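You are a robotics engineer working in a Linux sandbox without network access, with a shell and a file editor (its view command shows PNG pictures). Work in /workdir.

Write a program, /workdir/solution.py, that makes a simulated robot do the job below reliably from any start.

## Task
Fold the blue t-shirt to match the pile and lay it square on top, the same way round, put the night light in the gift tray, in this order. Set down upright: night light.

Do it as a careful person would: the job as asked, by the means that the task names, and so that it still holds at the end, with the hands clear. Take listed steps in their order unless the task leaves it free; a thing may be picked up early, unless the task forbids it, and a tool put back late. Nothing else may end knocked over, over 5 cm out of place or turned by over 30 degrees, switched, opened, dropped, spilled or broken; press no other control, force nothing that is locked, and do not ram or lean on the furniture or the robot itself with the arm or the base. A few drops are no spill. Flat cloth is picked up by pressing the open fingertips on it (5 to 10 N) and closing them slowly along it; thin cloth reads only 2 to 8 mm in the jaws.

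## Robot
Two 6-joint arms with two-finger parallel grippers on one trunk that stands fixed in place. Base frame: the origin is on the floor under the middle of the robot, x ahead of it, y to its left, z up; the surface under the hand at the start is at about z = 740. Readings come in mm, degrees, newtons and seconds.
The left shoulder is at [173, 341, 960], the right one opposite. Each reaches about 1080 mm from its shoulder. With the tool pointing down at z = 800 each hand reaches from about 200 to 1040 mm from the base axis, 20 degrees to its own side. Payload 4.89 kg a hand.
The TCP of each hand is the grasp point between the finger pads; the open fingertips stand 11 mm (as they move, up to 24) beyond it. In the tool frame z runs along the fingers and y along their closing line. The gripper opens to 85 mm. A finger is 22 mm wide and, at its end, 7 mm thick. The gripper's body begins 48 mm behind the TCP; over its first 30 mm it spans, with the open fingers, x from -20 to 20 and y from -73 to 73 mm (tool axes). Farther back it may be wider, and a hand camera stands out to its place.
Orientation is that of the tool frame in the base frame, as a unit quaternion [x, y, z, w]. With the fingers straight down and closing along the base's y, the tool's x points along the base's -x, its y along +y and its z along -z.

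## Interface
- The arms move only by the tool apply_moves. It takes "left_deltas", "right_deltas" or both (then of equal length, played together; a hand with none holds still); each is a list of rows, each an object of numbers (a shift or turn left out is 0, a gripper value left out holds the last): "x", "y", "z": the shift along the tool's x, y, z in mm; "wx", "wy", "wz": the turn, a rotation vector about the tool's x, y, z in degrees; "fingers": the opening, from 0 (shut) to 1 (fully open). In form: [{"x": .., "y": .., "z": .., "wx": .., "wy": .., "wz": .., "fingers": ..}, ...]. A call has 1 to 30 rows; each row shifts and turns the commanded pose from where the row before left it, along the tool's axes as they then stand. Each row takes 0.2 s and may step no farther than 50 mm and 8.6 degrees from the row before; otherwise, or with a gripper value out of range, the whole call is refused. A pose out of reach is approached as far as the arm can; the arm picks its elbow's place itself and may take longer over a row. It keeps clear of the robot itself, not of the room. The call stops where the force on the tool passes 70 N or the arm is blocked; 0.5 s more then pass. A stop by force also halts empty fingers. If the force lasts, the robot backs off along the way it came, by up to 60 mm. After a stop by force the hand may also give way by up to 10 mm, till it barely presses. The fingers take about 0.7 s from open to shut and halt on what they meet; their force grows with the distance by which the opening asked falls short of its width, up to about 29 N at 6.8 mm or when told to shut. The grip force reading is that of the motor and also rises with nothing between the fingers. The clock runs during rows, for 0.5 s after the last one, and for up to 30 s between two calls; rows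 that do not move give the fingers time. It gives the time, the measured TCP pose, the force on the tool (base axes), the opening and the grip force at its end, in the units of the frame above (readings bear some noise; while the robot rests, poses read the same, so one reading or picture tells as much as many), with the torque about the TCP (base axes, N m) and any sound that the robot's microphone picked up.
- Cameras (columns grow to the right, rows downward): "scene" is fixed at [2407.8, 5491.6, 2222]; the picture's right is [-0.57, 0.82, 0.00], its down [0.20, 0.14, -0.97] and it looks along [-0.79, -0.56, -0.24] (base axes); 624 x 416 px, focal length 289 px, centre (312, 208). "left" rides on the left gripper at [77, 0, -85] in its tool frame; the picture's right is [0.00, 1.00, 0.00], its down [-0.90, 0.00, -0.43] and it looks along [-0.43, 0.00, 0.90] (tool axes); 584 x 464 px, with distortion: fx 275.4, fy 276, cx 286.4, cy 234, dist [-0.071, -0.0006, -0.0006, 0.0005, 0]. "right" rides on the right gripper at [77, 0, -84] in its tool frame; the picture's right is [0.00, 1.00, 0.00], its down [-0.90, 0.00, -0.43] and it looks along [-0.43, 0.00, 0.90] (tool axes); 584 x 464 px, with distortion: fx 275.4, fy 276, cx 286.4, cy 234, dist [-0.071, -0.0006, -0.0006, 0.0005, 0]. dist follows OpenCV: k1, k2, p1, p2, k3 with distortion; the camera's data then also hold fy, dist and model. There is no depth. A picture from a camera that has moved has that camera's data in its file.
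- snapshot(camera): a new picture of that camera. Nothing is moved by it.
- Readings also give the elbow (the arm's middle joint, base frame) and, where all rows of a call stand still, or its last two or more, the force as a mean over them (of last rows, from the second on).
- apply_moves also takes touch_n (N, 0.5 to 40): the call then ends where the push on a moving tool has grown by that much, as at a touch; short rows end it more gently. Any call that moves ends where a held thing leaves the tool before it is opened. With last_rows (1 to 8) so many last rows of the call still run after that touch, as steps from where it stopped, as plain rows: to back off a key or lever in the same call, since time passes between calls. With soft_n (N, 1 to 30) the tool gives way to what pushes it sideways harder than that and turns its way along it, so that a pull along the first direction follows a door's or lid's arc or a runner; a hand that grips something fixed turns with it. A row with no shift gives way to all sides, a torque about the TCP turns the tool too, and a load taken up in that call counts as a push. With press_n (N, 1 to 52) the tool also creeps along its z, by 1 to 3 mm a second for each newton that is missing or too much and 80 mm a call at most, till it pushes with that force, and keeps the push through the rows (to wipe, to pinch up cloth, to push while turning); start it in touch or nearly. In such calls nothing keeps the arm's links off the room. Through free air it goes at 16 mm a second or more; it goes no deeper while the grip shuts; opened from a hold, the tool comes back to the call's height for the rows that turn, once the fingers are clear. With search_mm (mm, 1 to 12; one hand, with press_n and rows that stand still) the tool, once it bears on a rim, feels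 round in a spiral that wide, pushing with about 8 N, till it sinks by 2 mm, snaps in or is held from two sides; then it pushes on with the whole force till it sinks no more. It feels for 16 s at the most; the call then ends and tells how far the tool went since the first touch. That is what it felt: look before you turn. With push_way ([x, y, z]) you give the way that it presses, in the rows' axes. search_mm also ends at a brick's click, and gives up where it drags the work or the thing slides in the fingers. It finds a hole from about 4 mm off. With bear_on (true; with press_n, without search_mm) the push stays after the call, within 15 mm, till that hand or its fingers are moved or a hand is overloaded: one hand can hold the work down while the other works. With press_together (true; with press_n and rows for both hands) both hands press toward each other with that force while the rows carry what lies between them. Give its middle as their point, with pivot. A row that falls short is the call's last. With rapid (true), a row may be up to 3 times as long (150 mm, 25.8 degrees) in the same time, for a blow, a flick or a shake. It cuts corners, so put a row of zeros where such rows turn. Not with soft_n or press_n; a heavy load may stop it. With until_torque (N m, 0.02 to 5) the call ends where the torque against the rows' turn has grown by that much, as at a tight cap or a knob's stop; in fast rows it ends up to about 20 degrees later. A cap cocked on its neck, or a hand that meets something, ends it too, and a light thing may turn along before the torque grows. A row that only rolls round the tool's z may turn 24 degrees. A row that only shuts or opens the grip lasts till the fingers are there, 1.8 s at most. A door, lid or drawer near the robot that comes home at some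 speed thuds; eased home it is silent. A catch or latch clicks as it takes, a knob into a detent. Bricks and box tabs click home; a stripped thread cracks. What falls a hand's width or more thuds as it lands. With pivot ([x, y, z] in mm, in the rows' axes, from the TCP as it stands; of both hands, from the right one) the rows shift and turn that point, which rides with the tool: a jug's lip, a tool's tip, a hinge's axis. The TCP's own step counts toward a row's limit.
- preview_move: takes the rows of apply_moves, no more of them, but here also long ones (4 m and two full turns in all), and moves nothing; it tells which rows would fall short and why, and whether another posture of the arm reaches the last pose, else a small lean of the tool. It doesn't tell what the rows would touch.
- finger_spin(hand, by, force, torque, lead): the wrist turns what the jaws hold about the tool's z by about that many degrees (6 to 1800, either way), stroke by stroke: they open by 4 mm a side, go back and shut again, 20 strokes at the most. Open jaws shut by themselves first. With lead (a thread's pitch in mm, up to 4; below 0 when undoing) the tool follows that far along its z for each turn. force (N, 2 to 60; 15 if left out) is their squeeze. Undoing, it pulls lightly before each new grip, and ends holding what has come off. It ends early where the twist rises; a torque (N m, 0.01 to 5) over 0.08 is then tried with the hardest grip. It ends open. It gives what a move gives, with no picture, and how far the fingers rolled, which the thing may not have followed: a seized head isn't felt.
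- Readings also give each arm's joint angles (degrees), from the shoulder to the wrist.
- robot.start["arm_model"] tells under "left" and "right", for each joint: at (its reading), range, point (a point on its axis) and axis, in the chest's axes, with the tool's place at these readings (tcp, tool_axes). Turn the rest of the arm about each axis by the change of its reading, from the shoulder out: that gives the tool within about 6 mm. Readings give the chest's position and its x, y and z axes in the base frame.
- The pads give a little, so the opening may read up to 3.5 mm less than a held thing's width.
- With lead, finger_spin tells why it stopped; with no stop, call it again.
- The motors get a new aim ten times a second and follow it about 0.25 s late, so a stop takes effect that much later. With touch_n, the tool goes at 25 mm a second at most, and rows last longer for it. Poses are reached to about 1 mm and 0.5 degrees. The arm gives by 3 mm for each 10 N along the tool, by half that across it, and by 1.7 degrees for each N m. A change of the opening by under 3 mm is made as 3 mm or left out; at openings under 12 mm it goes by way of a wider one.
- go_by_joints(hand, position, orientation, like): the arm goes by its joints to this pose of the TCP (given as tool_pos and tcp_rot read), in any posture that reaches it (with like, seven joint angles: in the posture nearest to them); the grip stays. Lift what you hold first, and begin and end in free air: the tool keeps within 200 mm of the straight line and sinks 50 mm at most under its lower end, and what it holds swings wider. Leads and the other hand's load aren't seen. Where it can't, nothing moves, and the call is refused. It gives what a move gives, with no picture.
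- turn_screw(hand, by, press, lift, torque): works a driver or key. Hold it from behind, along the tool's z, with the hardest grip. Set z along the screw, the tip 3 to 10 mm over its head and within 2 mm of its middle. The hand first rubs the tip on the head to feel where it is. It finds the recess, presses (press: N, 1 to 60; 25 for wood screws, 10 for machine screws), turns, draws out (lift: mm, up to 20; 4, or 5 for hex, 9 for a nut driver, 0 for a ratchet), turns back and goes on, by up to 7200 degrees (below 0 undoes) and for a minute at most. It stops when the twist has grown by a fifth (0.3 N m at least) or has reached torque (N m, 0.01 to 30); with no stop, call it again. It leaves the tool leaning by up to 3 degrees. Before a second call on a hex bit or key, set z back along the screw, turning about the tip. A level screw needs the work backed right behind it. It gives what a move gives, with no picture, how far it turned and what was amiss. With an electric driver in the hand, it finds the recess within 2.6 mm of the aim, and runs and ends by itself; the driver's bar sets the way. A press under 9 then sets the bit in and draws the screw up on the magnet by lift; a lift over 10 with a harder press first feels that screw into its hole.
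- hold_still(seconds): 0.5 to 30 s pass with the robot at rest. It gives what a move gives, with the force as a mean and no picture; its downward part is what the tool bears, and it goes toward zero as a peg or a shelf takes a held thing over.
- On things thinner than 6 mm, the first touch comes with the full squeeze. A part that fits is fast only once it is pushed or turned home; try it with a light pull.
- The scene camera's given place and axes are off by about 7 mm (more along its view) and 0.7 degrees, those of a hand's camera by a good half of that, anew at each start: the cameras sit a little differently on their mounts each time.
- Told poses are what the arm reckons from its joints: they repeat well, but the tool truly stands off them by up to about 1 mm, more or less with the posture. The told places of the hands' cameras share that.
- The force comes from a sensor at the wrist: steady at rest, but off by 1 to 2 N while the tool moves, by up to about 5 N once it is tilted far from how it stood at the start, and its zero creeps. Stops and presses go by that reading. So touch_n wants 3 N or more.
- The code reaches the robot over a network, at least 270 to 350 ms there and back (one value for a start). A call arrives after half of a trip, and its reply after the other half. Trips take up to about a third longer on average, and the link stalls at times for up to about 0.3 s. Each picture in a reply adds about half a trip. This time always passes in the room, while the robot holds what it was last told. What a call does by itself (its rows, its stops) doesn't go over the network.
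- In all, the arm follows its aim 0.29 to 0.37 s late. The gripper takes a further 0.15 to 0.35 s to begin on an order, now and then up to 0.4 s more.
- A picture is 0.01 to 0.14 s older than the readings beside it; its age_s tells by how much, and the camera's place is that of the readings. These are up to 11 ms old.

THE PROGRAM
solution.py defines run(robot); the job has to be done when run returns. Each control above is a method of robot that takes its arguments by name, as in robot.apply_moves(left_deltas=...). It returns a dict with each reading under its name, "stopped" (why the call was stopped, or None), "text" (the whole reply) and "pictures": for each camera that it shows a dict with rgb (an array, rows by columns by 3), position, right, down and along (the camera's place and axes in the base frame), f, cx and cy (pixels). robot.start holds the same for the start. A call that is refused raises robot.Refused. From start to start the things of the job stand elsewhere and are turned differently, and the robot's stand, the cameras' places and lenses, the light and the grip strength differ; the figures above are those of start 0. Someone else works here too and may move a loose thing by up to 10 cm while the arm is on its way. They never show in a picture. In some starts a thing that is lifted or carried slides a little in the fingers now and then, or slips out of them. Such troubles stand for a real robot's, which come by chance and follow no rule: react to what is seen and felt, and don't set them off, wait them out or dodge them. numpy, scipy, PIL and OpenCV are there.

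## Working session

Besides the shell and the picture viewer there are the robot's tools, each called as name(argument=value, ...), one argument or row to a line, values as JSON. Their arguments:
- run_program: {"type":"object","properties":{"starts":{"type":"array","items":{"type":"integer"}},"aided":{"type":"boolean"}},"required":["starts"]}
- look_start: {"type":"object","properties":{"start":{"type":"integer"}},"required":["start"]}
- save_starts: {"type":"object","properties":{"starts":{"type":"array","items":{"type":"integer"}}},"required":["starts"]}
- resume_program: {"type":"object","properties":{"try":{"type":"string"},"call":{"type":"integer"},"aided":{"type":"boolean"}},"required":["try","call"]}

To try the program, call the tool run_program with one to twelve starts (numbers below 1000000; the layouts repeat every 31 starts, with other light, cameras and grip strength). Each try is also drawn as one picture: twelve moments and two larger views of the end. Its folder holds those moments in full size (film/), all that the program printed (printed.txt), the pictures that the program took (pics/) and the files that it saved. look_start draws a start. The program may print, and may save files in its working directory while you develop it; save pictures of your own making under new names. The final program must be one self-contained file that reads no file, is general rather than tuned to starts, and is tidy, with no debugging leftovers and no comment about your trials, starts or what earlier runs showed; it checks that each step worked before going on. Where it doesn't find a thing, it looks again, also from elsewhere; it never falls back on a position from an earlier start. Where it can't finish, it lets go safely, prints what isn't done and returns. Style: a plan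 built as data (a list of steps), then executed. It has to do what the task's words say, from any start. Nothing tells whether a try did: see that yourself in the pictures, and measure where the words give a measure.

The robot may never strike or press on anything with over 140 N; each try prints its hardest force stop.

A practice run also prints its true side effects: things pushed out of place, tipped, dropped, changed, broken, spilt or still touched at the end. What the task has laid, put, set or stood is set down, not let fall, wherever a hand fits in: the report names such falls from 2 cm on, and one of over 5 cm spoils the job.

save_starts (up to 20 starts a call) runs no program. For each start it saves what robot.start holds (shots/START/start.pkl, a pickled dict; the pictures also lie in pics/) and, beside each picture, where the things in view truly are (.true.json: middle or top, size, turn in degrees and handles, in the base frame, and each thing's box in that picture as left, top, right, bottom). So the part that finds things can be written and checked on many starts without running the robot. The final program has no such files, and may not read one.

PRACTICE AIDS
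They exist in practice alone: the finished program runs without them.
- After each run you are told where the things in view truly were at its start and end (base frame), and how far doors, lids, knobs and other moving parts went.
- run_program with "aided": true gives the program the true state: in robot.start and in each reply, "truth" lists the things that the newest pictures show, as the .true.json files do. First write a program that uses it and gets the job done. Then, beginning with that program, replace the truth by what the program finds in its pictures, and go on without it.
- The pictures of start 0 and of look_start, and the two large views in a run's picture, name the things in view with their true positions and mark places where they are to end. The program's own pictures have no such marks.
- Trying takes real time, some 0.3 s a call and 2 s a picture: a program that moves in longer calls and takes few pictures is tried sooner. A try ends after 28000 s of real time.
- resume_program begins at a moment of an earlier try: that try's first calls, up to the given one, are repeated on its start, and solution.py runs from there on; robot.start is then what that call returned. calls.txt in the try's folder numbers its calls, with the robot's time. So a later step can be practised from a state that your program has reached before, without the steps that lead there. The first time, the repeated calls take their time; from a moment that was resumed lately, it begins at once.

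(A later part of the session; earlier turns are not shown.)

```bash
cd /workdir; wc -l src/*.py; cat src/a_base.py
```

```text
  296 src/a_base.py
  236 src/b_vision.py
  162 src/c_job.py
  354 src/d_cloth.py
   44 src/dev.py
  264 src/e_light.py
    3 src/t_survey.py
 1359 total
"""Fold the t-shirt onto its pile, then stand the night light in the gift tray.

Lengths are in mm, angles in degrees, places in the base frame. A hand's place is that of its shut
fingertips. Everything is measured with the two hand cameras.
"""
from dataclasses import dataclass

import cv2
import numpy as np
from scipy.optimize import least_squares, minimize
from scipy.spatial import cKDTree
from scipy.spatial.transform import Rotation

HANDS = ("left", "right")
SIDE = {"left": 1, "right": -1}
OTHER = {"left": "right", "right": "left"}
UP = np.array([0.0, 0.0, 1.0])


class Trouble(Exception):
    """A step did not go as it should."""


class Slip(Trouble):
    """A hand lost what it held."""


# ---------------------------------------------------------------- geometry

def unit(vector):
    return vector / np.linalg.norm(vector)


def heading(vector):
    return np.degrees(np.arctan2(vector[1], vector[0]))


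def toward(angle):
    return np.array([np.cos(np.radians(angle)), np.sin(np.radians(angle)), 0.0])


def wrap(angle, period=360.0):
    return (angle + period / 2) % period - period / 2


def at_height(point, z):
    return np.array([point[0], point[1], z])


def apart(a, b):
    """Distance on the table."""
    return np.hypot(a[0] - b[0], a[1] - b[1])


def pointing_down(yaw):
    """Tool orientation with the fingers down, closing across the direction yaw."""
    return Rotation.from_euler("z", yaw, degrees=True) * Rotation.from_quat([0, 1, 0, 0])


def leaned(rotation, lean, direction):
    """The orientation with the fingertips swung toward a direction."""
    return Rotation.from_rotvec(toward(direction - 90) * lean, degrees=True) * rotation


@dataclass
class Frame:
    """Axes on the table: u along the heading, v to its left."""
    origin: np.ndarray
    heading: float

    @property
    def u(self):
        return toward(self.heading)

    @property
    def v(self):
        return toward(self.heading + 90)

    def point(self, u, v, up=0.0):
        return self.origin + u * self.u + v * self.v + up * UP

    def local(self, points):
        offsets = np.asarray(points)[..., :2] - self.origin[:2]
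        return np.stack([offsets @ self.u[:2], offsets @ self.v[:2]], axis=-1)


# ---------------------------------------------------------------- the arms

TIP = 23.0                      # from the TCP to the shut fingertips
FINGER = 7.0                    # a fingertip's thickness
JAWS, EMPTY = 85.0, 0.7         # the widest opening, and the most that shut jaws read with nothing in them
FIRM, EASED = 17.0, 7.0         # the force of a firm grip (N), and the opening from which a weak one is renewed
UPPER_ARM, FOREARM, WRIST_ASIDE, WRIST_LINK, WRIST_TO_TIP = 425.0, 392.0, 134.0, 100.0, 242.0 + TIP
SHOULDER = {hand: np.array([60.0, 420.0 * SIDE[hand], 960.0]) for hand in HANDS}
EASY_STRETCH, FULL_STRETCH = 790.0, 813.0
LEANS = np.arange(0.0, 76.0)
PARKED = {hand: (np.array([480.0, 430.0 * SIDE[hand], 1020.0]), pointing_down(0)) for hand in HANDS}


def wrist(hand, tip, along):
    """The three wrist joints for a tool (or several) that points along the given way."""
    third = tip - along * WRIST_TO_TIP
    x, y = (third - SHOULDER[hand]).T[:2]
    bearing = np.arctan2(y, x) + SIDE[hand] * np.arcsin(WRIST_ASIDE / np.maximum(np.hypot(x, y), WRIST_ASIDE))
    ahead = np.stack([np.cos(bearing), np.sin(bearing), 0 * bearing], axis=-1)
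    link = UP * np.sum(along * ahead, axis=-1, keepdims=True) - ahead * along[..., 2:]
    second = third - WRIST_LINK * link / np.linalg.norm(link, axis=-1, keepdims=True)
    return second + WRIST_ASIDE * SIDE[hand] * np.cross(UP, ahead), second, third


def stretch(hand, tip, along):
    """How far the arm has to stretch from its shoulder to its wrist."""
    return np.linalg.norm(wrist(hand, tip, along)[0] - SHOULDER[hand], axis=-1)


def least_lean(hand, tip, rotation, direction):
    """The least lean toward a direction that brings a place within easy reach, and the stretch then."""
    swings = Rotation.from_rotvec(np.outer(LEANS, toward(direction - 90)), degrees=True)
    stretches = stretch(hand, tip, swings.apply(rotation.apply(UP)))
    best = np.argmin(np.maximum(stretches, EASY_STRETCH))
    return LEANS[best], stretches[best]


def within_reach(hand, tip, rotation, direction=None):
    direction = heading(tip - SHOULDER[hand]) if direction is None else direction
    return leaned(rotation, least_lean(hand, tip, rotation, direction)[0], direction)


def reachable(hand, tip, rotation, limit=FULL_STRETCH):
    return least_lean(hand, tip, rotation, heading(tip - SHOULDER[hand]))[1] <= limit


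def arm_balls(hand, tip, rotation):
    """Centres and radii of balls that cover arm, wrist, gripper and camera."""
    x, y, z = rotation.as_matrix().T
    first, second, third = wrist(hand, tip, z)
    span = np.linalg.norm(first - SHOULDER[hand])
    line = (first - SHOULDER[hand]) / span
    foot = min((span ** 2 + UPPER_ARM ** 2 - FOREARM ** 2) / (2 * span), UPPER_ARM)
    elbow = SHOULDER[hand] + line * foot + unit(UP - line * line[2]) * np.sqrt(UPPER_ARM ** 2 - foot ** 2)
    aside = (second - first) * 1.1
    parts = [(SHOULDER[hand] + aside, elbow + aside, 60), (elbow, first, 48),
             (first, second, 46), (second, third, 46), (third - 20 * z, tip - 110 * z, 46),
             (tip - 80 * z - 50 * y, tip - 80 * z + 50 * y, 24), (tip - 10 * z, tip - 60 * z, 26),
             (tip - 115 * z, tip - 115 * z + 80 * x, 28)]
    return np.concatenate([np.linspace(a, b, 9) for a, b, _ in parts]), np.repeat([r for _, _, r in parts], 9)


def gap_between_arms(poses):
    (left, left_radii), (right, right_radii) = (arm_balls(hand, *poses[hand]) for hand in HANDS)
    return np.min(np.linalg.norm(left[:, None] - right, axis=2) - left_radii[:, None] - right_radii)


def blend(start, end, share):
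    turn = (start[1].inv() * end[1]).as_rotvec()
    return start[0] + (end[0] - start[0]) * share, start[1] * Rotation.from_rotvec(turn * share)


def divide(start, end, step, turn):
    """Even steps that take the hands in end there together."""
    count = max(max(np.linalg.norm(end[hand][0] - start[hand][0]) / step,
                    np.degrees((start[hand][1].inv() * end[hand][1]).magnitude()) / turn) for hand in end)
    count = max(int(np.ceil(count - 1e-6)), 1)
    return [{hand: blend(start[hand], end[hand], (k + 1) / count) for hand in end} for k in range(count)]


def row_between(start, end):
    shift = end[0] - end[1].apply(UP * TIP) - start[0] + start[1].apply(UP * TIP)
    values = [*start[1].inv().apply(shift), *(start[1].inv() * end[1]).as_rotvec(degrees=True)]
    return dict(zip(("x", "y", "z", "wx", "wy", "wz"), map(float, values)))


class Arms:
    """Moves the hands through fingertip poses, within reach and clear of each other."""

    def __init__(self, robot):
        self.robot = robot
        self.readings = dict(robot.start)
        self.pressed_in = dict.fromkeys(HANDS, 0.0)
        self.holding = set()

    def pose(self, hand):
        rotation = Rotation.from_quat(self.readings[hand + "_tcp_rot"])
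        return np.array(self.readings[hand + "_tool_pos"]) + rotation.apply(UP * TIP), rotation

    def width(self, hand):
        return self.readings[hand + "_grip_width"]

    def play(self, rows, **options):
        """Plays rows ({hand: rows}); tells why they were stopped, if they were."""
        for first in range(0, len(next(iter(rows.values()))), 30):
            part = {hand + "_deltas": own[first:first + 30] for hand, own in rows.items()}
            try:
                reply = self.robot.apply_moves(**part, **options)
            except self.robot.Refused as refusal:
                raise Trouble(f"a move was refused: {refusal}") from refusal
            self.readings.update(reply)
            trace(self, rows, options)  #DEV
            if reply["stopped"]:
                return reply["stopped"]
        return None

    def route(self, ways, step):
        """The rows for ways ({hand: poses}) and the poses in which they end."""
        poses = {hand: self.pose(hand) for hand in HANDS}
        poses = {hand: (tip - UP * self.pressed_in[hand], rotation) for hand, (tip, rotation) in poses.items()}
        aims, rows = dict(poses), {hand: [] for hand in ways}
        for goals in zip(*ways.values()):
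            for aims in divide(aims, dict(zip(ways, goals)), step, 7.5):
                leaning = {hand: (tip, within_reach(hand, tip, rotation)) for hand, (tip, rotation) in aims.items()}
                for following in divide(poses, leaning, step + 1, 8.4):
                    for hand, (tip, rotation) in following.items():
                        if stretch(hand, tip, rotation.apply(UP)) > FULL_STRETCH:
                            raise Trouble(f"the way is out of the {hand} hand's reach")
                        rows[hand].append(row_between(poses[hand], (tip, rotation)))
                    before = gap_between_arms(poses)
                    poses.update(following)
                    if gap_between_arms(poses) < min(22, before):
                        raise Trouble("the arms would meet")
        return rows, poses

    def move(self, ways, step=45.0, opening=None, **options):
        """Takes the hands along ways ({hand: poses}). With touch_n, tells whether a touch ended the move."""
        rows, ends = self.route(ways, step)
        for hand in ways:
            self.pressed_in[hand] = 0.0
            if opening is not None:
                rows[hand][0]["fingers"] = opening / JAWS
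        stopped = self.play(rows, **options)
        slipped = bool(stopped) and "left the tool" in stopped
        lost = {hand for hand in self.holding if self.width(hand) < EMPTY or slipped and f"{hand} hand" in stopped}
        if lost:
            self.holding -= lost
            raise Slip(f"the {' and '.join(sorted(lost))} hand lost its hold")
        if slipped and not self.holding:
            return self.move({hand: way[-1:] for hand, way in ways.items()}, step, **options)
        if stopped and "touch_n" in options:
            return True
        if stopped:
            raise Trouble(stopped)
        if any(np.linalg.norm(self.pose(hand)[0] - ends[hand][0]) > 12 for hand in ways):
            raise Trouble("a hand fell short of its aim")
        return False

    def shift(self, shifts, **options):
        """Moves the hands by {hand: shift}."""
        poses = {hand: self.pose(hand) for hand in shifts}
        return self.move({hand: [(tip + shifts[hand], rotation)] for hand, (tip, rotation) in poses.items()}, **options)

    def bear_down(self, force):
        """Lowers both hands in small steps till each bears on what is under it with that force."""
        def pushes():
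            self.play({hand: [{}] * 2 for hand in HANDS})
            return np.array([self.readings[hand + "_ft_force"][2] for hand in HANDS])

        free, missing = pushes(), np.full(2, force)
        for _ in range(12):
            self.shift(dict(zip(HANDS, np.outer(missing, -UP) * 0.55)))
            missing = force - pushes() + free
            if np.abs(missing).max() < 0.8:
                return
        raise Trouble("the hands find nothing firm to bear on")

    def set_jaws(self, hands, opening):
        if opening > 0:
            self.holding -= set(hands)
        self.play({hand: [{"fingers": opening / JAWS}] for hand in hands})

    def squeeze(self, hands):
        """Jaws that close on soft cloth may halt early. Eased and shut anew, they grip with all their strength."""
        for _ in range(2):
            weak = [hand for hand in hands if self.readings[hand + "_grip_force"] < FIRM]
            if weak:
                self.set_jaws(weak, EASED)
                self.set_jaws(weak, 0)

    def press(self, rows, force):
        """Plays rows while the fingertips press on what is under them."""
        stopped = self.play(rows, press_n=force)
        self.pressed_in.update(dict.fromkeys(rows, 0.3 * force))
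        if stopped:
            raise Trouble(stopped)

    def rise(self, hands, z):
        """Lifts the hands straight up to a height, unless they are higher."""
        poses = {hand: self.pose(hand) for hand in hands}
        low = {hand: [(at_height(tip, z), rotation)] for hand, (tip, rotation) in poses.items() if tip[2] < z - 5}
        if low:
            self.move(low)

    def park(self, hands=HANDS):
        away = {hand: [PARKED[hand]] for hand in hands
                if np.linalg.norm(self.pose(hand)[0] - PARKED[hand][0]) > 10}
        if away:
            self.move(away, opening=JAWS)
```

```bash
cd /workdir; cat src/d_cloth.py
```

```text
# ---------------------------------------------------------------- the shirt

BITE, SIDE_BITE = 22.0, 38.0    # how far inside an edge the inner fingertip presses, on flat and on folded cloth
PACK_THICKNESS = 8.5            # of the folded shirt under a fingertip
NECK_X = 860.0                  # the shirt is drawn this near before it is halved
HEM_CREASE, SHOULDER_CREASE = -2.0, 3.0     # where the ends of a side's crease are aimed, from the pile's edge
HEM_HOLD = 78.0                 # from the middle of the hem to where it is held
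FOLD_ROUNDING = 18.0            # the length of cloth that a fold's rounding takes up
INSET = 48.0                    # from the collar end to where the folded shirt is held by its sides
LAY_ASIDE = 4.0                 # the shirt settles this far to the right of the hands' middle
GROWTH = 8.0                    # the least by which a shirt raises the pile's top
HOVER = 110.0                   # the height from which a hand checks its edge
NEAT = 25.0                     # how far size and edges may differ from the pile's


@dataclass
class Hold:
    """Where a hand pinches an edge: the inner fingertip's spot, a bite inward from the edge."""
    spot: np.ndarray
    inward: np.ndarray
    bite: float
    grip: Rotation


def edge_hold(hand, edge, inward, bite):
    """The hold on a point of an edge, leaning only so that both fingertips still touch."""
    yaw = wrap(heading(inward) + 90, 180) if abs(inward[1]) > 0.7 else wrap(heading(inward), 180) - 90 * SIDE[hand]
    return Hold(edge + inward * bite, inward, bite, within_reach(hand, edge, pointing_down(yaw), yaw))


def edge_offset(view, spot, outward):
    """How far outside a spot the cloth ends."""
    steps = np.arange(-30.0, 90.0)
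    blue = view.sample(blueness(view.rgb), at_height(spot, TABLE + 4) + steps[None, :, None] * outward)[0] > 1
    return steps[np.argmin(blue)]


def pinching_pose(hold, gap, thickness):
    """The pose in which the inner fingertip stands on cloth of a thickness and the outer one on the table."""
    lean = np.degrees(np.arcsin(thickness / (max(gap, 13.0) + FINGER)))
    return hold.spot - hold.inward * max(gap, 3.0) / 2, leaned(hold.grip, lean, heading(hold.inward))


def sweep_up(job, holds, thickness, force):
    """One pinch: the inner fingertips stay on their spots, the outer ones sweep the edge up against them."""
    arms = job.arms
    opening = min(hold.bite for hold in holds.values()) + 12
    gaps = [*np.linspace(opening, 13.6, int(opening / 6.5)), 0.0]
    poses = {hand: [pinching_pose(hold, gap, thickness) for gap in gaps] for hand, hold in holds.items()}
    arms.move({hand: [(own[0][0] + UP * HOVER, own[0][1])] for hand, own in poses.items()}, opening=opening)
    errors = {hand: edge_offset(job.photo(hand), hold.spot, -hold.inward) - hold.bite for hand, hold in holds.items()}
    trace_text(f"edge errors {list(errors.values())}")  #DEV
    sizes = np.abs(list(errors.values()))
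    if sizes.max() > 45 or (sizes > 12).sum() == 2:
        raise Trouble("the shirt is not where it was")
    shifts = {hand: -holds[hand].inward * (error if abs(error) > 9 else 0) for hand, error in errors.items()}
    arms.move({hand: [(own[0][0] + shifts[hand] + UP * 10, own[0][1])] for hand, own in poses.items()})
    arms.press({hand: [{}] * 10 for hand in holds}, force)
    arms.press({hand: [{**row_between(start, end), "fingers": float(gap / JAWS)}
                       for start, end, gap in zip(own, own[1:], gaps[1:])] + [{}] * 4
                for hand, own in poses.items()}, force)
    arms.squeeze(holds)
    arms.holding |= {hand for hand in holds if arms.width(hand) > EMPTY}


def pinch(job, holds, thickness=0.0, force=7.0):
    """Pinches cloth with both hands. A hand that misses tries again while the other keeps its hold."""
    arms = job.arms
    arms.rise(HANDS, TABLE + 130)
    arms.park()
    for _ in range(3):
        sweep_up(job, holds, thickness, force)
        holds = {hand: hold for hand, hold in holds.items() if hand not in arms.holding}
        if not holds:
            return
        trace_text(f"MISSED {list(holds)}")  #DEV
        arms.rise(holds, TABLE + 40)
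    raise Trouble("a hand pinched no cloth")


def arc(start, end, rise):
    """Points on a flattened half circle, low enough to leave the cloth under it slack."""
    turns = np.linspace(0, np.pi, 13)[1:, None]
    return start + (end - start) * (1 - np.cos(turns)) / 2 + UP * np.sin(turns) * rise * apart(start, end) / 2


def swing(job, ways):
    """Carries the pinched edge along ways. If one hand loses it, the other lays it back where it was."""
    arms = job.arms
    starts = {hand: arms.pose(hand) for hand in HANDS}
    try:
        arms.move(ways, step=40)
    except Slip:
        done = np.argmin([np.linalg.norm(tip - arms.pose("left")[0]) for tip, _ in ways["left"]])
        arms.move({hand: [(tip + UP * (8 if hand in arms.holding else 40), rotation)
                          for tip, rotation in [*ways[hand][:done][::-1], starts[hand]]] for hand in HANDS}, step=40)
        raise


def release(job, strokes, opening=21.0):
    """Opens the fingers, strokes the edge out ({hand: shift}) and rises."""
    arms = job.arms
    arms.set_jaws(HANDS, opening)
    arms.shift(strokes)
    arms.shift(dict.fromkeys(HANDS, UP * 100))
    arms.park()


def fold_side(job, side):
    """Folds one side in, sleeve and all, to the pile's width."""
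    shirt = job.shirt
    shirt.frame = fit_outline(shirt, shirt_outline(job))
    trace_text(f"{shirt.frame}")  #DEV
    frame, far = shirt.frame, "left" if side > 0 else "right"
    inward = -side * frame.v
    sleeve, side_seam = shirt.sleeve_tip - [4, 4], (20, shirt.half_width)
    holds = {hand: edge_hold(hand, frame.point(u, side * v), inward, bite)
             for hand, (u, v), bite in ((far, sleeve, BITE + 6), (OTHER[far], side_seam, BITE))}
    for _ in range(5):
        if gap_between_arms({hand: (hold.spot + UP * HOVER, hold.grip) for hand, hold in holds.items()}) < 50:
            holds[far].grip = leaned(holds[far].grip, 5, frame.heading)
    pinch(job, holds)
    ways = {}
    for hand, crease, height, lean in ((far, SHOULDER_CREASE, 20, 0), (OTHER[far], HEM_CREASE, 15, 30)):
        hold = holds[hand]
        u, v = frame.local(hold.spot)
        points = arc(hold.spot + UP * 6, frame.point(u, side * (job.pile.width + 2 * crease) - v, height), 0.75)
        ways[hand] = [(tip, leaned(hold.grip, lean * share, heading(-inward)))
                      for tip, share in zip(points, np.linspace(0, 1, len(points)))]
    swing(job, ways)
    release(job, dict.fromkeys(HANDS, inward * 18 + UP * 8))


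def check_side(job, side):
    shirt = job.shirt
    points = shirt.frame.local(shirt_outline(job))
    trace_text(f"side at {[round(border(points, 1, side, u - 20, u + 20)) for u in (30, 130, 230, 330, 420)]}")  #DEV
    trace_truth(job)  #DEV
    if side * border(points, 1, side, 30, 250) > shirt.half_width - 20:
        raise Trouble("the side lies open still")
    if np.max(side * points[:, 1]) > job.pile.width / 2 + NEAT:
        job.flaws.append("a side of the shirt is not folded in straight")


def fold_in_half(job):
    """Draws the shirt near by its hem and lays the hem up to the shoulders."""
    shirt, arms = job.shirt, job.arms
    strip = measure_box(job, "shirt", shirt.middle, FLAT_AREAS, 620, shirt.frame.heading)
    shirt.frame = frame = Frame(at_height(strip.frame.point(-strip.length / 2, 0), TABLE), strip.frame.heading)
    holds = {hand: edge_hold(hand, frame.point(0, SIDE[hand] * HEM_HOLD), frame.u, BITE) for hand in HANDS}
    pinch(job, holds)
    pull = max(frame.point(strip.length, 0)[0] - NECK_X, 0)
    span = 2 * (strip.length - job.pile.length - BITE) - FOLD_ROUNDING
    points = [frame.point(BITE, 0, 12), frame.point(BITE - pull, 0, 12)]
    points += list(arc(points[-1], frame.point(BITE - pull + span, 0, 24), 0.68))

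    def ways(points, aside):
        return {hand: [(point + frame.v * (SIDE[hand] * (HEM_HOLD + 3) + aside), holds[hand].grip) for point in points]
                for hand in HANDS}

    swing(job, ways(points[:8], 0))
    views = {hand: job.photo(hand) for hand in HANDS}
    neck = strip.length - pull
    edges = [np.median([edge_offset(views[hand], frame.point(neck - back, SIDE[hand] * 90), SIDE[hand] * frame.v)
                        for back in (45, 60, 75)]) for hand in HANDS]
    aside = np.clip((edges[0] - edges[1]) / 2, -25, 25)
    trace_text(f"shoulder edges {edges}")  #DEV
    swing(job, ways(points[8:], aside))
    release(job, dict.fromkeys(HANDS, frame.u * 18 + UP * 8))
    middle = frame.point(neck - job.pile.length / 2, aside, PACK_LEVEL - TABLE)
    job.pack = Box(Frame(middle, frame.heading), job.pile.length, strip.width)


def measure_pack(job):
    """The box round the halved shirt, heading for its collar."""
    job.pack = measure_box(job, "folded shirt", job.pack.frame.origin, FOLDED_AREAS, 380, job.pack.frame.heading)
    trace_truth(job)  #DEV
    return job.pack


def check_size(job):
    pack = measure_pack(job)
    if max(abs(pack.length - job.pile.length), abs(pack.width - job.pile.width)) > NEAT:
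        job.flaws.append(f"the folded shirt measures {pack.length:.0f} x {pack.width:.0f} mm, "
                         f"those on the pile {job.pile.length:.0f} x {job.pile.width:.0f} mm")


def turn_left_to_do(job):
    """The shirt lies on its face, and turns over as it is laid: its collar has to point the other way first."""
    return wrap(180 - job.pack.frame.heading)


def turn_pack(job):
    """Spins the folded shirt on the table under the lightly pressing, open fingers."""
    arms, frame = job.arms, measure_pack(job).frame
    hand = nearer_hand(frame.origin)
    turn = turn_left_to_do(job)
    grip = pointing_down(-turn / 2)
    arms.park([OTHER[hand]])
    arms.move({hand: [(at_height(frame.origin, TABLE + up), grip) for up in (130, 4)]}, opening=JAWS)
    arms.press({hand: [{}] * 12}, 7)
    count = int(np.ceil(abs(turn) / 10))
    frame.heading += turn
    arms.press({hand: [{"wz": float(-turn / count)}] * count}, 7)
    arms.rise([hand], TABLE + 130)


def check_turn(job):
    measure_pack(job)
    if abs(turn_left_to_do(job)) > 15:
        raise Trouble("the folded shirt has not turned round")


def side_grip(hand, lean, roll, inward=None):
    """Fingers that lean toward the other hand and roll with the shirt's edge as it turns over (0 to 180)."""
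    inward = -SIDE[hand] * (75 + roll / 6) if inward is None else inward
    return leaned(pointing_down(inward - 90 + SIDE[hand] * roll), lean, inward)


def reaching_pose(hand, tip, roll):
    """A side grip at a place: flatter, more along the arm and at last short of it, as the reach demands."""
    for short in np.arange(0.0, 150.0, 2.0):
        place = tip - toward(0) * short
        for inward in np.linspace(-SIDE[hand] * (75 + roll / 6), heading(place - SHOULDER[hand]), 9):
            lean, needed = least_lean(hand, place, pointing_down(0), inward)
            if needed <= EASY_STRETCH:
                break
        if needed <= FULL_STRETCH - 3:
            break
    trace_text(f"{hand} short {short} inward {inward:.0f} lean {lean}") if lean > 40 else None  #DEV
    lean = max(lean, 40)
    return place + UP * (lean - 40) / 4, side_grip(hand, lean, roll, inward)


def hanging_ways(frame, stations, half_span):
    """The hands' poses at stations (along, up, roll) over a frame."""
    return {hand: [reaching_pose(hand, frame.point(along, SIDE[hand] * half_span, up), roll)
                   for along, up, roll in stations] for hand in HANDS}


def pile_has_moved(job):
    """Looks down past the hanging shirt at the collar end of the pile, and follows it if it lies elsewhere."""
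    pile = job.pile
    found = patches([job.photo(nearer_hand(pile.frame.origin))], blueness, pile.frame.origin[2] - 14, (10e3, np.inf))
    patch = nearest(found, pile.frame.origin, 300)
    if not patch:
        return False
    points = pile.frame.local(patch.outline)
    points = points[np.abs(points[:, 1]) < pile.width]
    end = points[:, 0].max(initial=-pile.length)
    try:
        left, right = (border(points, 1, side, end - 75, end - 45) for side in (1, -1))
    except Trouble:
        return False
    shift = end - 4 - pile.length / 2, (left + right) / 2
    trace_text(f"pile again {np.array(shift)} width {left - right:.0f}")  #DEV
    if abs(left - right - pile.width) > 15 or not 10 < np.hypot(*shift) < 130:
        return False
    pile.frame.origin = pile.frame.point(*shift)
    return True


def lay_on_pile(job):
    """Hangs the shirt from both shoulders, all layers in the fingers, and lays it over the pile, fold first."""
    arms = job.arms
    pile = measure_pile(job, job.pile.frame.origin)
    if pile.frame.origin[2] > job.pile.frame.origin[2] + GROWTH:
        return
    job.pile, pack = pile, measure_pack(job)
    along = pack.length / 2 - INSET
    holds = {}
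    for hand in HANDS:
        edge = pack.frame.point(along, border(pack.outline, 1, -SIDE[hand], along - 25, along + 5))
        inward = toward(-SIDE[hand] * 75)
        spot = at_height(edge, TABLE) + inward * SIDE_BITE - toward(0) * 5
        holds[hand] = Hold(spot, inward, SIDE_BITE, side_grip(hand, 0, 0))
    pinch(job, holds, PACK_THICKNESS, force=8)
    trace_log(job, "pinch")  #DEV
    left, right = (holds[hand].spot for hand in HANDS)
    line, half_span = Frame((left + right) / 2, heading(left - right) - 90), apart(left, right) / 2
    hang = pack.length - INSET
    clear = job.pile.frame.origin[2] - TABLE + hang + 45
    arms.move(hanging_ways(line, [(15, 60, 30)], half_span + 4), step=35)
    trace_log(job, "raised")  #DEV
    arms.move(hanging_ways(line, [(60, 130, 60), (120, hang + 15, 90), (120, clear, 90)], half_span + 7), step=35)
    trace_log(job, "free")  #DEV
    half_span = draw_taut(job)
    trace_log(job, "taut")  #DEV
    start, end = -pack.length / 2 - 13, along - 5
    stations = [(start, hang + 45, 90), (start, hang, 90), (start + 25, hang - 22, 100), (start + 55, hang - 48, 110),
                ((start + end) / 2 + 35, hang / 2 - 10, 135), (end - 4, 34, 180)]
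    for _ in range(3):
        line = Frame(job.pile.frame.point(0, LAY_ASIDE), job.pile.frame.heading)
        arms.move(hanging_ways(line, stations[:1], half_span), step=35)
        if not pile_has_moved(job):
            break
    trace_log(job, "over")  #DEV
    arms.move(hanging_ways(line, stations[1:], half_span), step=25)
    trace_log(job, "low")  #DEV
    arms.move(hanging_ways(line, [(end, 21, 180)], draw_taut(job)), step=25)
    trace_log(job, "down")  #DEV
    release(job, {hand: job.pile.frame.v * SIDE[hand] * 35 for hand in HANDS}, opening=18)


def draw_taut(job):
    """Moves the hands apart till the cloth between them pulls. Gives half their distance then."""
    arms = job.arms
    line = arms.pose("left")[0] - arms.pose("right")[0]
    arms.shift({hand: unit(line) * SIDE[hand] * 20 for hand in HANDS}, step=1.5, touch_n=3)
    trace_text(f'taut {np.linalg.norm(line):.0f} {apart(arms.pose("left")[0], arms.pose("right")[0]):.0f}')  #DEV
    return apart(arms.pose("left")[0], arms.pose("right")[0]) / 2 - 1


def check_laid(job):
    before = job.pile.frame.origin
    top = pile_top(job, before + UP * 16)[0]
    trace_text(f"pile grown by {top - before[2]}")  #DEV
    if top < before[2] + GROWTH:
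        raise Trouble("the pile has not grown")


def smooth(job):
    """Strokes the laid shirt out to both sides, as near the shoulders as both hands reach, and pats its fold flat."""
    arms, frame = job.arms, job.pile.frame
    for half_span in (53, 60, 67):
        ways = hanging_ways(frame, [(job.pile.length / 2 - 42, 18, 180)], half_span)
        along = min(frame.local(way[0][0])[0] for way in ways.values())
        if along > 40:
            break
    if along > -50:
        arms.move(hanging_ways(frame, [(along, 110, 180), (along, 26, 180)], half_span), opening=0)
        arms.bear_down(4.5)
        arms.shift({hand: frame.v * SIDE[hand] * 19 for hand in HANDS}, step=5)
        arms.rise(HANDS, frame.origin[2] + 100)
    hand, grip = nearer_hand(frame.origin), pointing_down(frame.heading)
    arms.park([OTHER[hand]])
    for across in (-38, 38):
        arms.move({hand: [(frame.point(-65, across, up), grip) for up in (70, 22)]}, opening=70)
        arms.move({hand: [(frame.point(-65, across, 4), grip)]}, step=2, touch_n=5)
        arms.rise([hand], frame.origin[2] + 70)


def check_pile(job):
    pile = job.pile
    patch, view = job.find("pile", blueness, pile.frame.origin + UP * 16, FOLDED_AREAS, 380)
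    box = box_round(patch, pile.frame.heading)
    trace_text(f"on pile {pile.frame.local(box.frame.origin)} excess {box.length - pile.length:.0f} {box.width - pile.width:.0f} turn {box.frame.heading - pile.frame.heading:.1f}")  #DEV
    trace_truth(job)  #DEV
    if max(box.length - pile.length, box.width - pile.width) > NEAT:
        job.flaws.append("the shirt does not lie square on the pile")
    if collar_end(view, Box(Frame(box.frame.point(0, 0, 9), box.frame.heading), pile.length, pile.width)) < 0:
        job.flaws.append("the shirt's collar does not show where it should")
```

```bash
cd /workdir; cat src/e_light.py; cat src/c_job.py
```

```text
# ---------------------------------------------------------------- the night light

DOME_LEVEL, RIM_LEVEL = TABLE + 36, TABLE + 20
DOME_AREAS, TRAY_AREAS = (400.0, 3200.0), (8e3, 24e3)
GRIP_LEVEL = TABLE + 10         # of the fingertips, on the night light's foot
LIGHT_OPENING = 70.0
OVER_TABLE, OVER_RIM = 16.0, 38.0       # how high the night light is carried
HANDOVER = np.array([820.0, 0.0, DOME_LEVEL])


def find_anywhere(job, what, colour, level, areas):
    """A patch that the overviews show whole, off the shirts with their print."""
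    for views in job.overviews():
        shirts = patches(views, blueness, level, (FOLDED_AREAS[0], np.inf))
        found = [patch for view in views for patch in patches([view], colour, level, areas)
                 if patch.whole and all(shirt.distance(patch.middle) > -20 for shirt in shirts)]
        if found:
            return max(found, key=lambda patch: patch.area / len(patch.outline) ** 2).middle
    raise Trouble(f"the {what} is not to be seen")


def locate(job, what, colour, place, level, areas, distance):
    """The patch of a thing: where it was last seen, or else anywhere on the table."""
    if place is not None:
        try:
            return job.find(what, colour, place, areas, distance)[0]
        except Trouble:
            pass
    return job.find(what, colour, find_anywhere(job, what, colour, level, areas), areas, distance)[0]


def find_light(job):
    job.light = locate(job, "night light", yellowness, job.light, DOME_LEVEL, DOME_AREAS, 260).middle
    trace_text(f"light {job.light}")  #DEV
    return job.light


def find_tray(job):
    job.tray = locate(job, "tray", redness, job.tray and job.tray.middle, RIM_LEVEL, TRAY_AREAS, 300)
    job.tray.middle = box_round(job.tray, 0).frame.origin
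    trace_text(f"tray {job.tray.middle} {box_round(job.tray, 0).frame.heading:.0f}")  #DEV
    return job.tray


def light_grip(job, hand, goal):
    """One orientation in which a hand reaches the night light and its goal, the fingers clear of the tray's rim."""
    farthest = at_height(max(job.light, goal, key=lambda place: apart(place, SHOULDER[hand])), GRIP_LEVEL)

    def room(yaw):
        fingers = [job.light + toward(yaw + 90 * sign) * (LIGHT_OPENING / 2 + 4) for sign in (1, -1)]
        return min(20, *(abs(job.tray.distance(finger)) for finger in fingers)) if job.tray else 20

    yaw = max(heading(farthest - SHOULDER[hand]) + np.array([0, 20, -20, 40, -40, 60, -60, 80, -80]), key=room)
    return within_reach(hand, farthest, pointing_down(yaw))


def take_light(job, hand, grip):
    """Comes down on the night light, following it with the camera, and grips it."""
    arms = job.arms
    arms.rise(HANDS, TABLE + 130)
    arms.park([OTHER[hand]])
    for up in (130, 65):
        for _ in range(4):
            arms.move({hand: [(at_height(job.light, GRIP_LEVEL + up), grip)]}, opening=LIGHT_OPENING)
            dome = nearest(patches([job.photo(hand)], yellowness, DOME_LEVEL, DOME_AREAS), job.light, 150)
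            if not dome:
                raise Trouble("the night light is not where it was")
            moved, job.light = apart(dome.middle, job.light), dome.middle
            trace_text(f"dome {dome.middle} {dome.area:.0f}")  #DEV
            if moved < 10:
                break
    if arms.move({hand: [(at_height(job.light, GRIP_LEVEL), grip)]}, touch_n=6):
        raise Trouble("the fingers met something on their way down")
    arms.set_jaws([hand], 0)
    if not 25 < arms.width(hand) < 55:
        raise Trouble("the hand has not got the night light")
    arms.holding.add(hand)


def set_down(job, hand, floor):
    """Lowers the night light till it stands on a floor of about that height over the table, and lets go."""
    arms = job.arms
    tip, grip = arms.pose(hand)
    if not arms.move({hand: [(at_height(tip, GRIP_LEVEL + floor + 5), grip)]}, step=4, touch_n=4):
        arms.move({hand: [(at_height(tip, GRIP_LEVEL + floor - 8), grip)]}, step=1.5, touch_n=4)
    job.light = at_height(tip, DOME_LEVEL)
    arms.set_jaws([hand], arms.width(hand) + 18)
    arms.rise([hand], TABLE + 130)


def shift_light(job, hand, place):
    """Takes the night light to another place on the table, just off its top."""
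    grip = light_grip(job, hand, place)
    take_light(job, hand, grip)
    job.arms.move({hand: [(at_height(point, GRIP_LEVEL + OVER_TABLE), grip) for point in (job.light, place)]},
                  step=30)
    set_down(job, hand, 0)


def light_clearance(job):
    """How far the night light stands from where the hands and sleeves go."""
    u, v = job.shirt.frame.local(find_light(job))
    return np.hypot(max(abs(u - job.shirt.sleeve_tip[0] + 30) - 90, 0), max(abs(v) - job.shirt.sleeve_tip[1], 0))


def clear_shirt(job):
    if light_clearance(job) < 70:
        side = np.sign(job.shirt.frame.local(job.light)[1])
        shift_light(job, nearer_hand(job.light), job.light + job.shirt.frame.v * side * 130)


def check_clear(job):
    if light_clearance(job) < 70:
        raise Trouble("the night light stands in the way")


def within_hands_reach(job):
    """Can the hand on the tray's side take the night light from where it stands?"""
    hand = nearer_hand(job.tray.middle)
    return reachable(hand, at_height(job.light, GRIP_LEVEL), pointing_down(0)) and SIDE[hand] * job.light[1] > -120


def hand_light_over(job):
    find_tray(job)
    find_light(job)
    if not within_hands_reach(job):
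        shift_light(job, nearer_hand(job.light), HANDOVER)


def check_handover(job):
    find_light(job)
    if not within_hands_reach(job):
        raise Trouble("the night light is out of reach")


def tray_is_under(job, hand):
    """Does the tray's floor show all round the place under the hand?"""
    view, tip = job.photo(hand), job.arms.pose(hand)[0]
    ring = np.array([[at_height(tip, TABLE + 4) + toward(angle) * radius for angle in range(0, 360, 10)]
                     for radius in (32, 40)])
    shown = (view.sample(view.clear, ring) > 0.99) & (np.linalg.norm(
        np.cross(unit(tip + UP * 16 - view.pose()[0]), ring - view.pose()[0]), axis=-1) > 45)
    red = view.sample(redness(view.rgb), ring) > 1
    trace_text(f"under {shown.sum()} {red[shown].mean():.2f}")  #DEV
    return shown.any() and red[shown].mean() > 0.8


def light_is_in_tray(job):
    return find_tray(job).distance(find_light(job)) < -20


def put_light_in_tray(job):
    if light_is_in_tray(job):
        return
    arms, goal = job.arms, job.tray.middle
    hand = nearer_hand(goal)
    grip = light_grip(job, hand, goal)
    take_light(job, hand, grip)
    start = job.light
    stations = [(start, OVER_RIM), (goal, OVER_RIM)]
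    if abs(start[1] - goal[1]) > 220:
        beside = goal + toward(90) * np.sign(start[1] - goal[1]) * 220
        stations[:1] = [(start, OVER_TABLE), (start + (beside - start) * 0.7, OVER_TABLE), (beside, OVER_RIM)]
    way = [(at_height(point, GRIP_LEVEL + up), grip) for point, up in stations]
    arms.move({hand: way}, step=30)
    if not tray_is_under(job, hand):
        arms.move({hand: way[::-1]}, step=30)
        set_down(job, hand, 0)
        raise Trouble("the tray is not where it was")
    set_down(job, hand, 4)


def dome_height(job):
    """How high over the table two views put the middle of the dome."""
    sights = []
    for slant in (0, 46):
        view = job.look(nearer_hand(job.light), job.light, 260, slant=slant)
        dome = nearest(patches([view], yellowness, DOME_LEVEL, DOME_AREAS), job.light, 60)
        if not dome:
            raise Trouble("the night light is not where it was")
        sights.append((view, view.rays_to(dome.middle[None])))
    return min(range(60), key=lambda up: apart(*(view.land(ray, TABLE + up)[0] for view, ray in sights)))


def check_tray(job):
    if not light_is_in_tray(job):
        raise Trouble("the night light is not in the tray")
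    height = dome_height(job)
    trace_text(f"inside {job.tray.distance(job.light):.0f} dome height {height}")  #DEV
    if height < 30:
        job.flaws.append("the night light does not stand upright")


# ---------------------------------------------------------------- the plan

@dataclass
class Step:
    name: str
    act: object
    check: object = None
    arguments: tuple = ()


PLAN = [
    Step("find the shirt and its pile", survey),
    Step("make room round the shirt", clear_shirt, check_clear),
    Step("fold the right side in", fold_side, check_side, (-1,)),
    Step("fold the left side in", fold_side, check_side, (1,)),
    Step("fold the shirt in half", fold_in_half, check_size),
    Step("turn the folded shirt round", turn_pack, check_turn),
    Step("lay the shirt on the pile", lay_on_pile, check_laid),
    Step("smooth the shirt", smooth, check_pile),
    Step("bring the night light within reach", hand_light_over, check_handover),
    Step("stand the night light in the tray", put_light_in_tray, check_tray),
]
ATTEMPTS = 4


def let_go(job):
    """Sets down whatever the hands hold and takes them out of the way."""
    arms = job.arms
    poses = {hand: arms.pose(hand) for hand in arms.holding}
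    arms.holding = set()
    if poses:
        arms.move({hand: [(at_height(tip, TABLE + 4), rotation)] for hand, (tip, rotation) in poses.items()},
                  step=5, touch_n=4)
    for hand in HANDS:
        arms.set_jaws([hand], min(arms.width(hand) + 16, JAWS))
    arms.rise(HANDS, TABLE + 150)
    arms.park()


def perform(job, step):
    """Tries a step till its check passes. Gives the last trouble if it never does."""
    for _ in range(ATTEMPTS):
        trace_text(f"== {step.name}")  #DEV
        try:
            step.act(job, *step.arguments)
            if step.check:
                step.check(job, *step.arguments)
            return None
        except Trouble as trouble:
            reason = trouble
            print(f"{step.name}: {reason}")
        try:
            let_go(job)
        except Trouble as trouble:
            return trouble
    return reason


def run(robot):
    job = Job(robot)
    for index, step in enumerate(PLAN):
        trouble = perform(job, step)
        if trouble:
            job.flaws += [f"{left.name} ({trouble})" if left is step else left.name for left in PLAN[index:]]
            break
    else:
        job.arms.rise(HANDS, TABLE + 150)
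        job.arms.park()
    print("Not done: " + "; ".join(job.flaws) if job.flaws else "Done.")


# ---------------------------------------------------------------- looking

TABLE = 740.0
CLOTH_LEVEL, PACK_LEVEL = TABLE + 3, TABLE + 14
FLAT_AREAS, FOLDED_AREAS = (70e3, 300e3), (25e3, 70e3)
SURVEYS = [(560.0, 240.0, 1180.0), (640.0, 380.0, 1150.0), (480.0, 160.0, 1220.0)]


@dataclass
class Shirt:
    """The shirt before it is halved. Its frame has the origin in the middle of the hem and heads for the collar."""
    frame: Frame
    length: float
    half_width: float
    sleeve_tip: np.ndarray
    open_outline: np.ndarray    # in its frame

    @property
    def middle(self):
        return self.frame.point(self.length / 2, 0, CLOTH_LEVEL - TABLE)


class Job:
    """What is known of the table, and the means to look at it."""

    def __init__(self, robot):
        self.robot = robot
        self.arms = Arms(robot)
        self.mounts = {hand: np.zeros(6) for hand in HANDS}
        self.shirt = self.pile = self.pack = self.light = self.tray = None
        self.flaws = []

    def photo(self, hand):
        return View(hand, self.robot.snapshot(camera=hand)["pictures"][hand], self.mounts[hand])

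    def overviews(self):
        """Pairs of pictures of the whole table, from one place after another."""
        for x, y, z in SURVEYS:
            self.arms.rise(HANDS, TABLE + 150)
            self.arms.move({hand: [(np.array([x, y * SIDE[hand], z]), pointing_down(0))] for hand in HANDS},
                           opening=JAWS)
            yield [self.photo(hand) for hand in HANDS]

    def look(self, hand, target, distance, yaw=0.0, slant=0.0):
        """A picture of a place, from as nearly above it as the hand can get (at least slant from that)."""
        for slant in np.arange(slant, 55.0, 2.0):
            sight = leaned(pointing_down(0), slant, heading(target - SHOULDER[hand])).apply(UP)
            rotation = Rotation.align_vectors(sight, pointing_down(yaw).apply(CLEAR_SIGHT))[0] * pointing_down(yaw)
            tip = target - sight * distance - rotation.apply(CAMERA_ON_TOOL)
            if stretch(hand, tip, rotation.apply(UP)) < EASY_STRETCH - 10:
                break
        self.arms.rise(HANDS, TABLE + 130)
        self.arms.park([OTHER[hand]])
        self.arms.move({hand: [(tip, rotation)]}, opening=JAWS)
        return self.photo(hand)

    def find(self, what, colour, place, areas, distance, hand=None):
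        """The whole patch of a thing near a place (whose z is its level), and the view that shows it."""
        hand = hand or nearer_hand(place)
        for farther, turn in ((1.0, 0), (1.15, 0), (1.3, 30), (1.3, -30)):
            view = self.look(hand, place, distance * farther, -SIDE[hand] * turn)
            patch = nearest(patches([view], colour, place[2], areas), place, 200)
            if patch and patch.whole:
                return patch, view
            if patch:
                place = patch.middle
        raise Trouble(f"the {what} is not to be seen")


def nearer_hand(place):
    return "left" if place[1] > 0 else "right"


def survey(job):
    """Finds shirt and pile, and learns from several views of the flat shirt how the cameras sit."""
    for views in job.overviews():
        shirts = patches(views, blueness, CLOTH_LEVEL, FLAT_AREAS)
        piles = [patch for patch in patches(views, blueness, TABLE + 30, FOLDED_AREAS) if patch.whole]
        if shirts and piles:
            break
    else:
        raise Trouble("the shirt or its pile is not to be seen")
    middle = max(shirts, key=lambda patch: patch.area).middle
    pile = min(piles, key=lambda patch: apart(patch.middle, middle)).middle
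    for hand in HANDS:
        views += [job.look(hand, middle, distance, -SIDE[hand] * yaw) for yaw, distance in ((70, 480), (150, 380))]
    seen = [(view, nearest(patches([view], blueness, CLOTH_LEVEL, FLAT_AREAS), middle, 200)) for view in views]
    mounts, agreeing = fit_mounts([edge_of(view, patch) for view, patch in seen if patch], CLOTH_LEVEL)
    trace_text(f"mounts {mounts} agreeing {agreeing:.2f}")  #DEV
    if agreeing < 0.6:
        raise Trouble("the views of the shirt do not agree")
    job.mounts = mounts
    job.pile = measure_pile(job, pile)
    job.shirt = measure_open_shirt(job, middle)


def measure_open_shirt(job, place):
    patch, _ = job.find("shirt", blueness, place, FLAT_AREAS, 620)
    frame = Frame(at_height(patch.middle, TABLE), mirror_line(patch))
    points = frame.local(patch.outline)
    if points[np.argmax(points[:, 1]), 0] < 0:
        frame, points = Frame(frame.origin, frame.heading + 180), -points
    hem = border(points, 0, -1, -100, 100)
    left, right = (border(points, 1, side, hem + 30, hem + 200) for side in (1, -1))
    frame = Frame(frame.point(hem, (left + right) / 2), frame.heading)
    points = frame.local(patch.outline)
    trace_text(f"{frame} {points[:, 0].max()} {(left - right) / 2} {np.abs(points[np.argmax(np.abs(points[:, 1]))])}")  #DEV
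    return Shirt(frame, points[:, 0].max(), (left - right) / 2, np.abs(points[np.argmax(np.abs(points[:, 1]))]), points)


def fit_outline(shirt, outline):
    """The frame in which most of an outline lies on that of the open shirt."""
    tree = cKDTree(shirt.open_outline)

    def frame(guess):
        return Frame(shirt.frame.point(*guess[:2]), shirt.frame.heading + guess[2])

    def misfits(guess):
        return tree.query(frame(guess).local(outline[::4]))[0]

    best = min(((u, v, 0) for u in range(-120, 121, 10) for v in range(-120, 121, 10)),
               key=lambda guess: np.minimum(misfits(guess), 20).mean())
    for scale in (8, 2):
        best = minimize(lambda guess: np.minimum(misfits(guess), scale).mean(), best, method="Nelder-Mead",
                        options={"initial_simplex": best + np.diag([4, 4, 1, 0])[:, :3], "xatol": 0.05}).x
    return frame(best)


def shirt_outline(job):
    return job.find("shirt", blueness, job.shirt.middle, FLAT_AREAS, 620)[0].outline


def measure_box(job, what, place, areas, distance, rough_heading):
    patch, view = job.find(what, blueness, place, areas, distance)
    box = tapered_box(patch, rough_heading)
    trace_text(f"{what} {box.frame} {box.length:.0f} x {box.width:.0f} fill {patch.area / box.length / box.width:.2f}")  #DEV
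    return box


def pile_box(patch, top, rough_heading):
    box = box_round(patch, rough_heading)
    return Box(Frame(at_height(box.frame.origin, top), box.frame.heading), box.length, box.width)


def pile_top(job, place):
    """The level of the pile's top, the pile's patch, and the view of it from above."""
    hand = nearer_hand(place)
    aside = job.look(hand, place, 380, slant=30)
    patch, above = job.find("pile", blueness, place, FOLDED_AREAS, 380, hand)
    return level_of([aside, above], patch.middle, TABLE + np.arange(10.0, 130.0)), patch, above


def measure_pile(job, place):
    """The box round the pile, on the level of its top and heading for the collar."""
    top, patch, above = pile_top(job, place)
    patch = nearest(patches([above], blueness, top - 14, FOLDED_AREAS), patch.middle, 100) or patch
    box = max((pile_box(patch, top, rough) for rough in (0, 90)), key=lambda box: box.length)
    box = pile_box(patch, top, box.frame.heading if collar_end(above, box) > 0 else wrap(box.frame.heading + 180))
    trace_text(f"pile {box}")  #DEV
    return box
```

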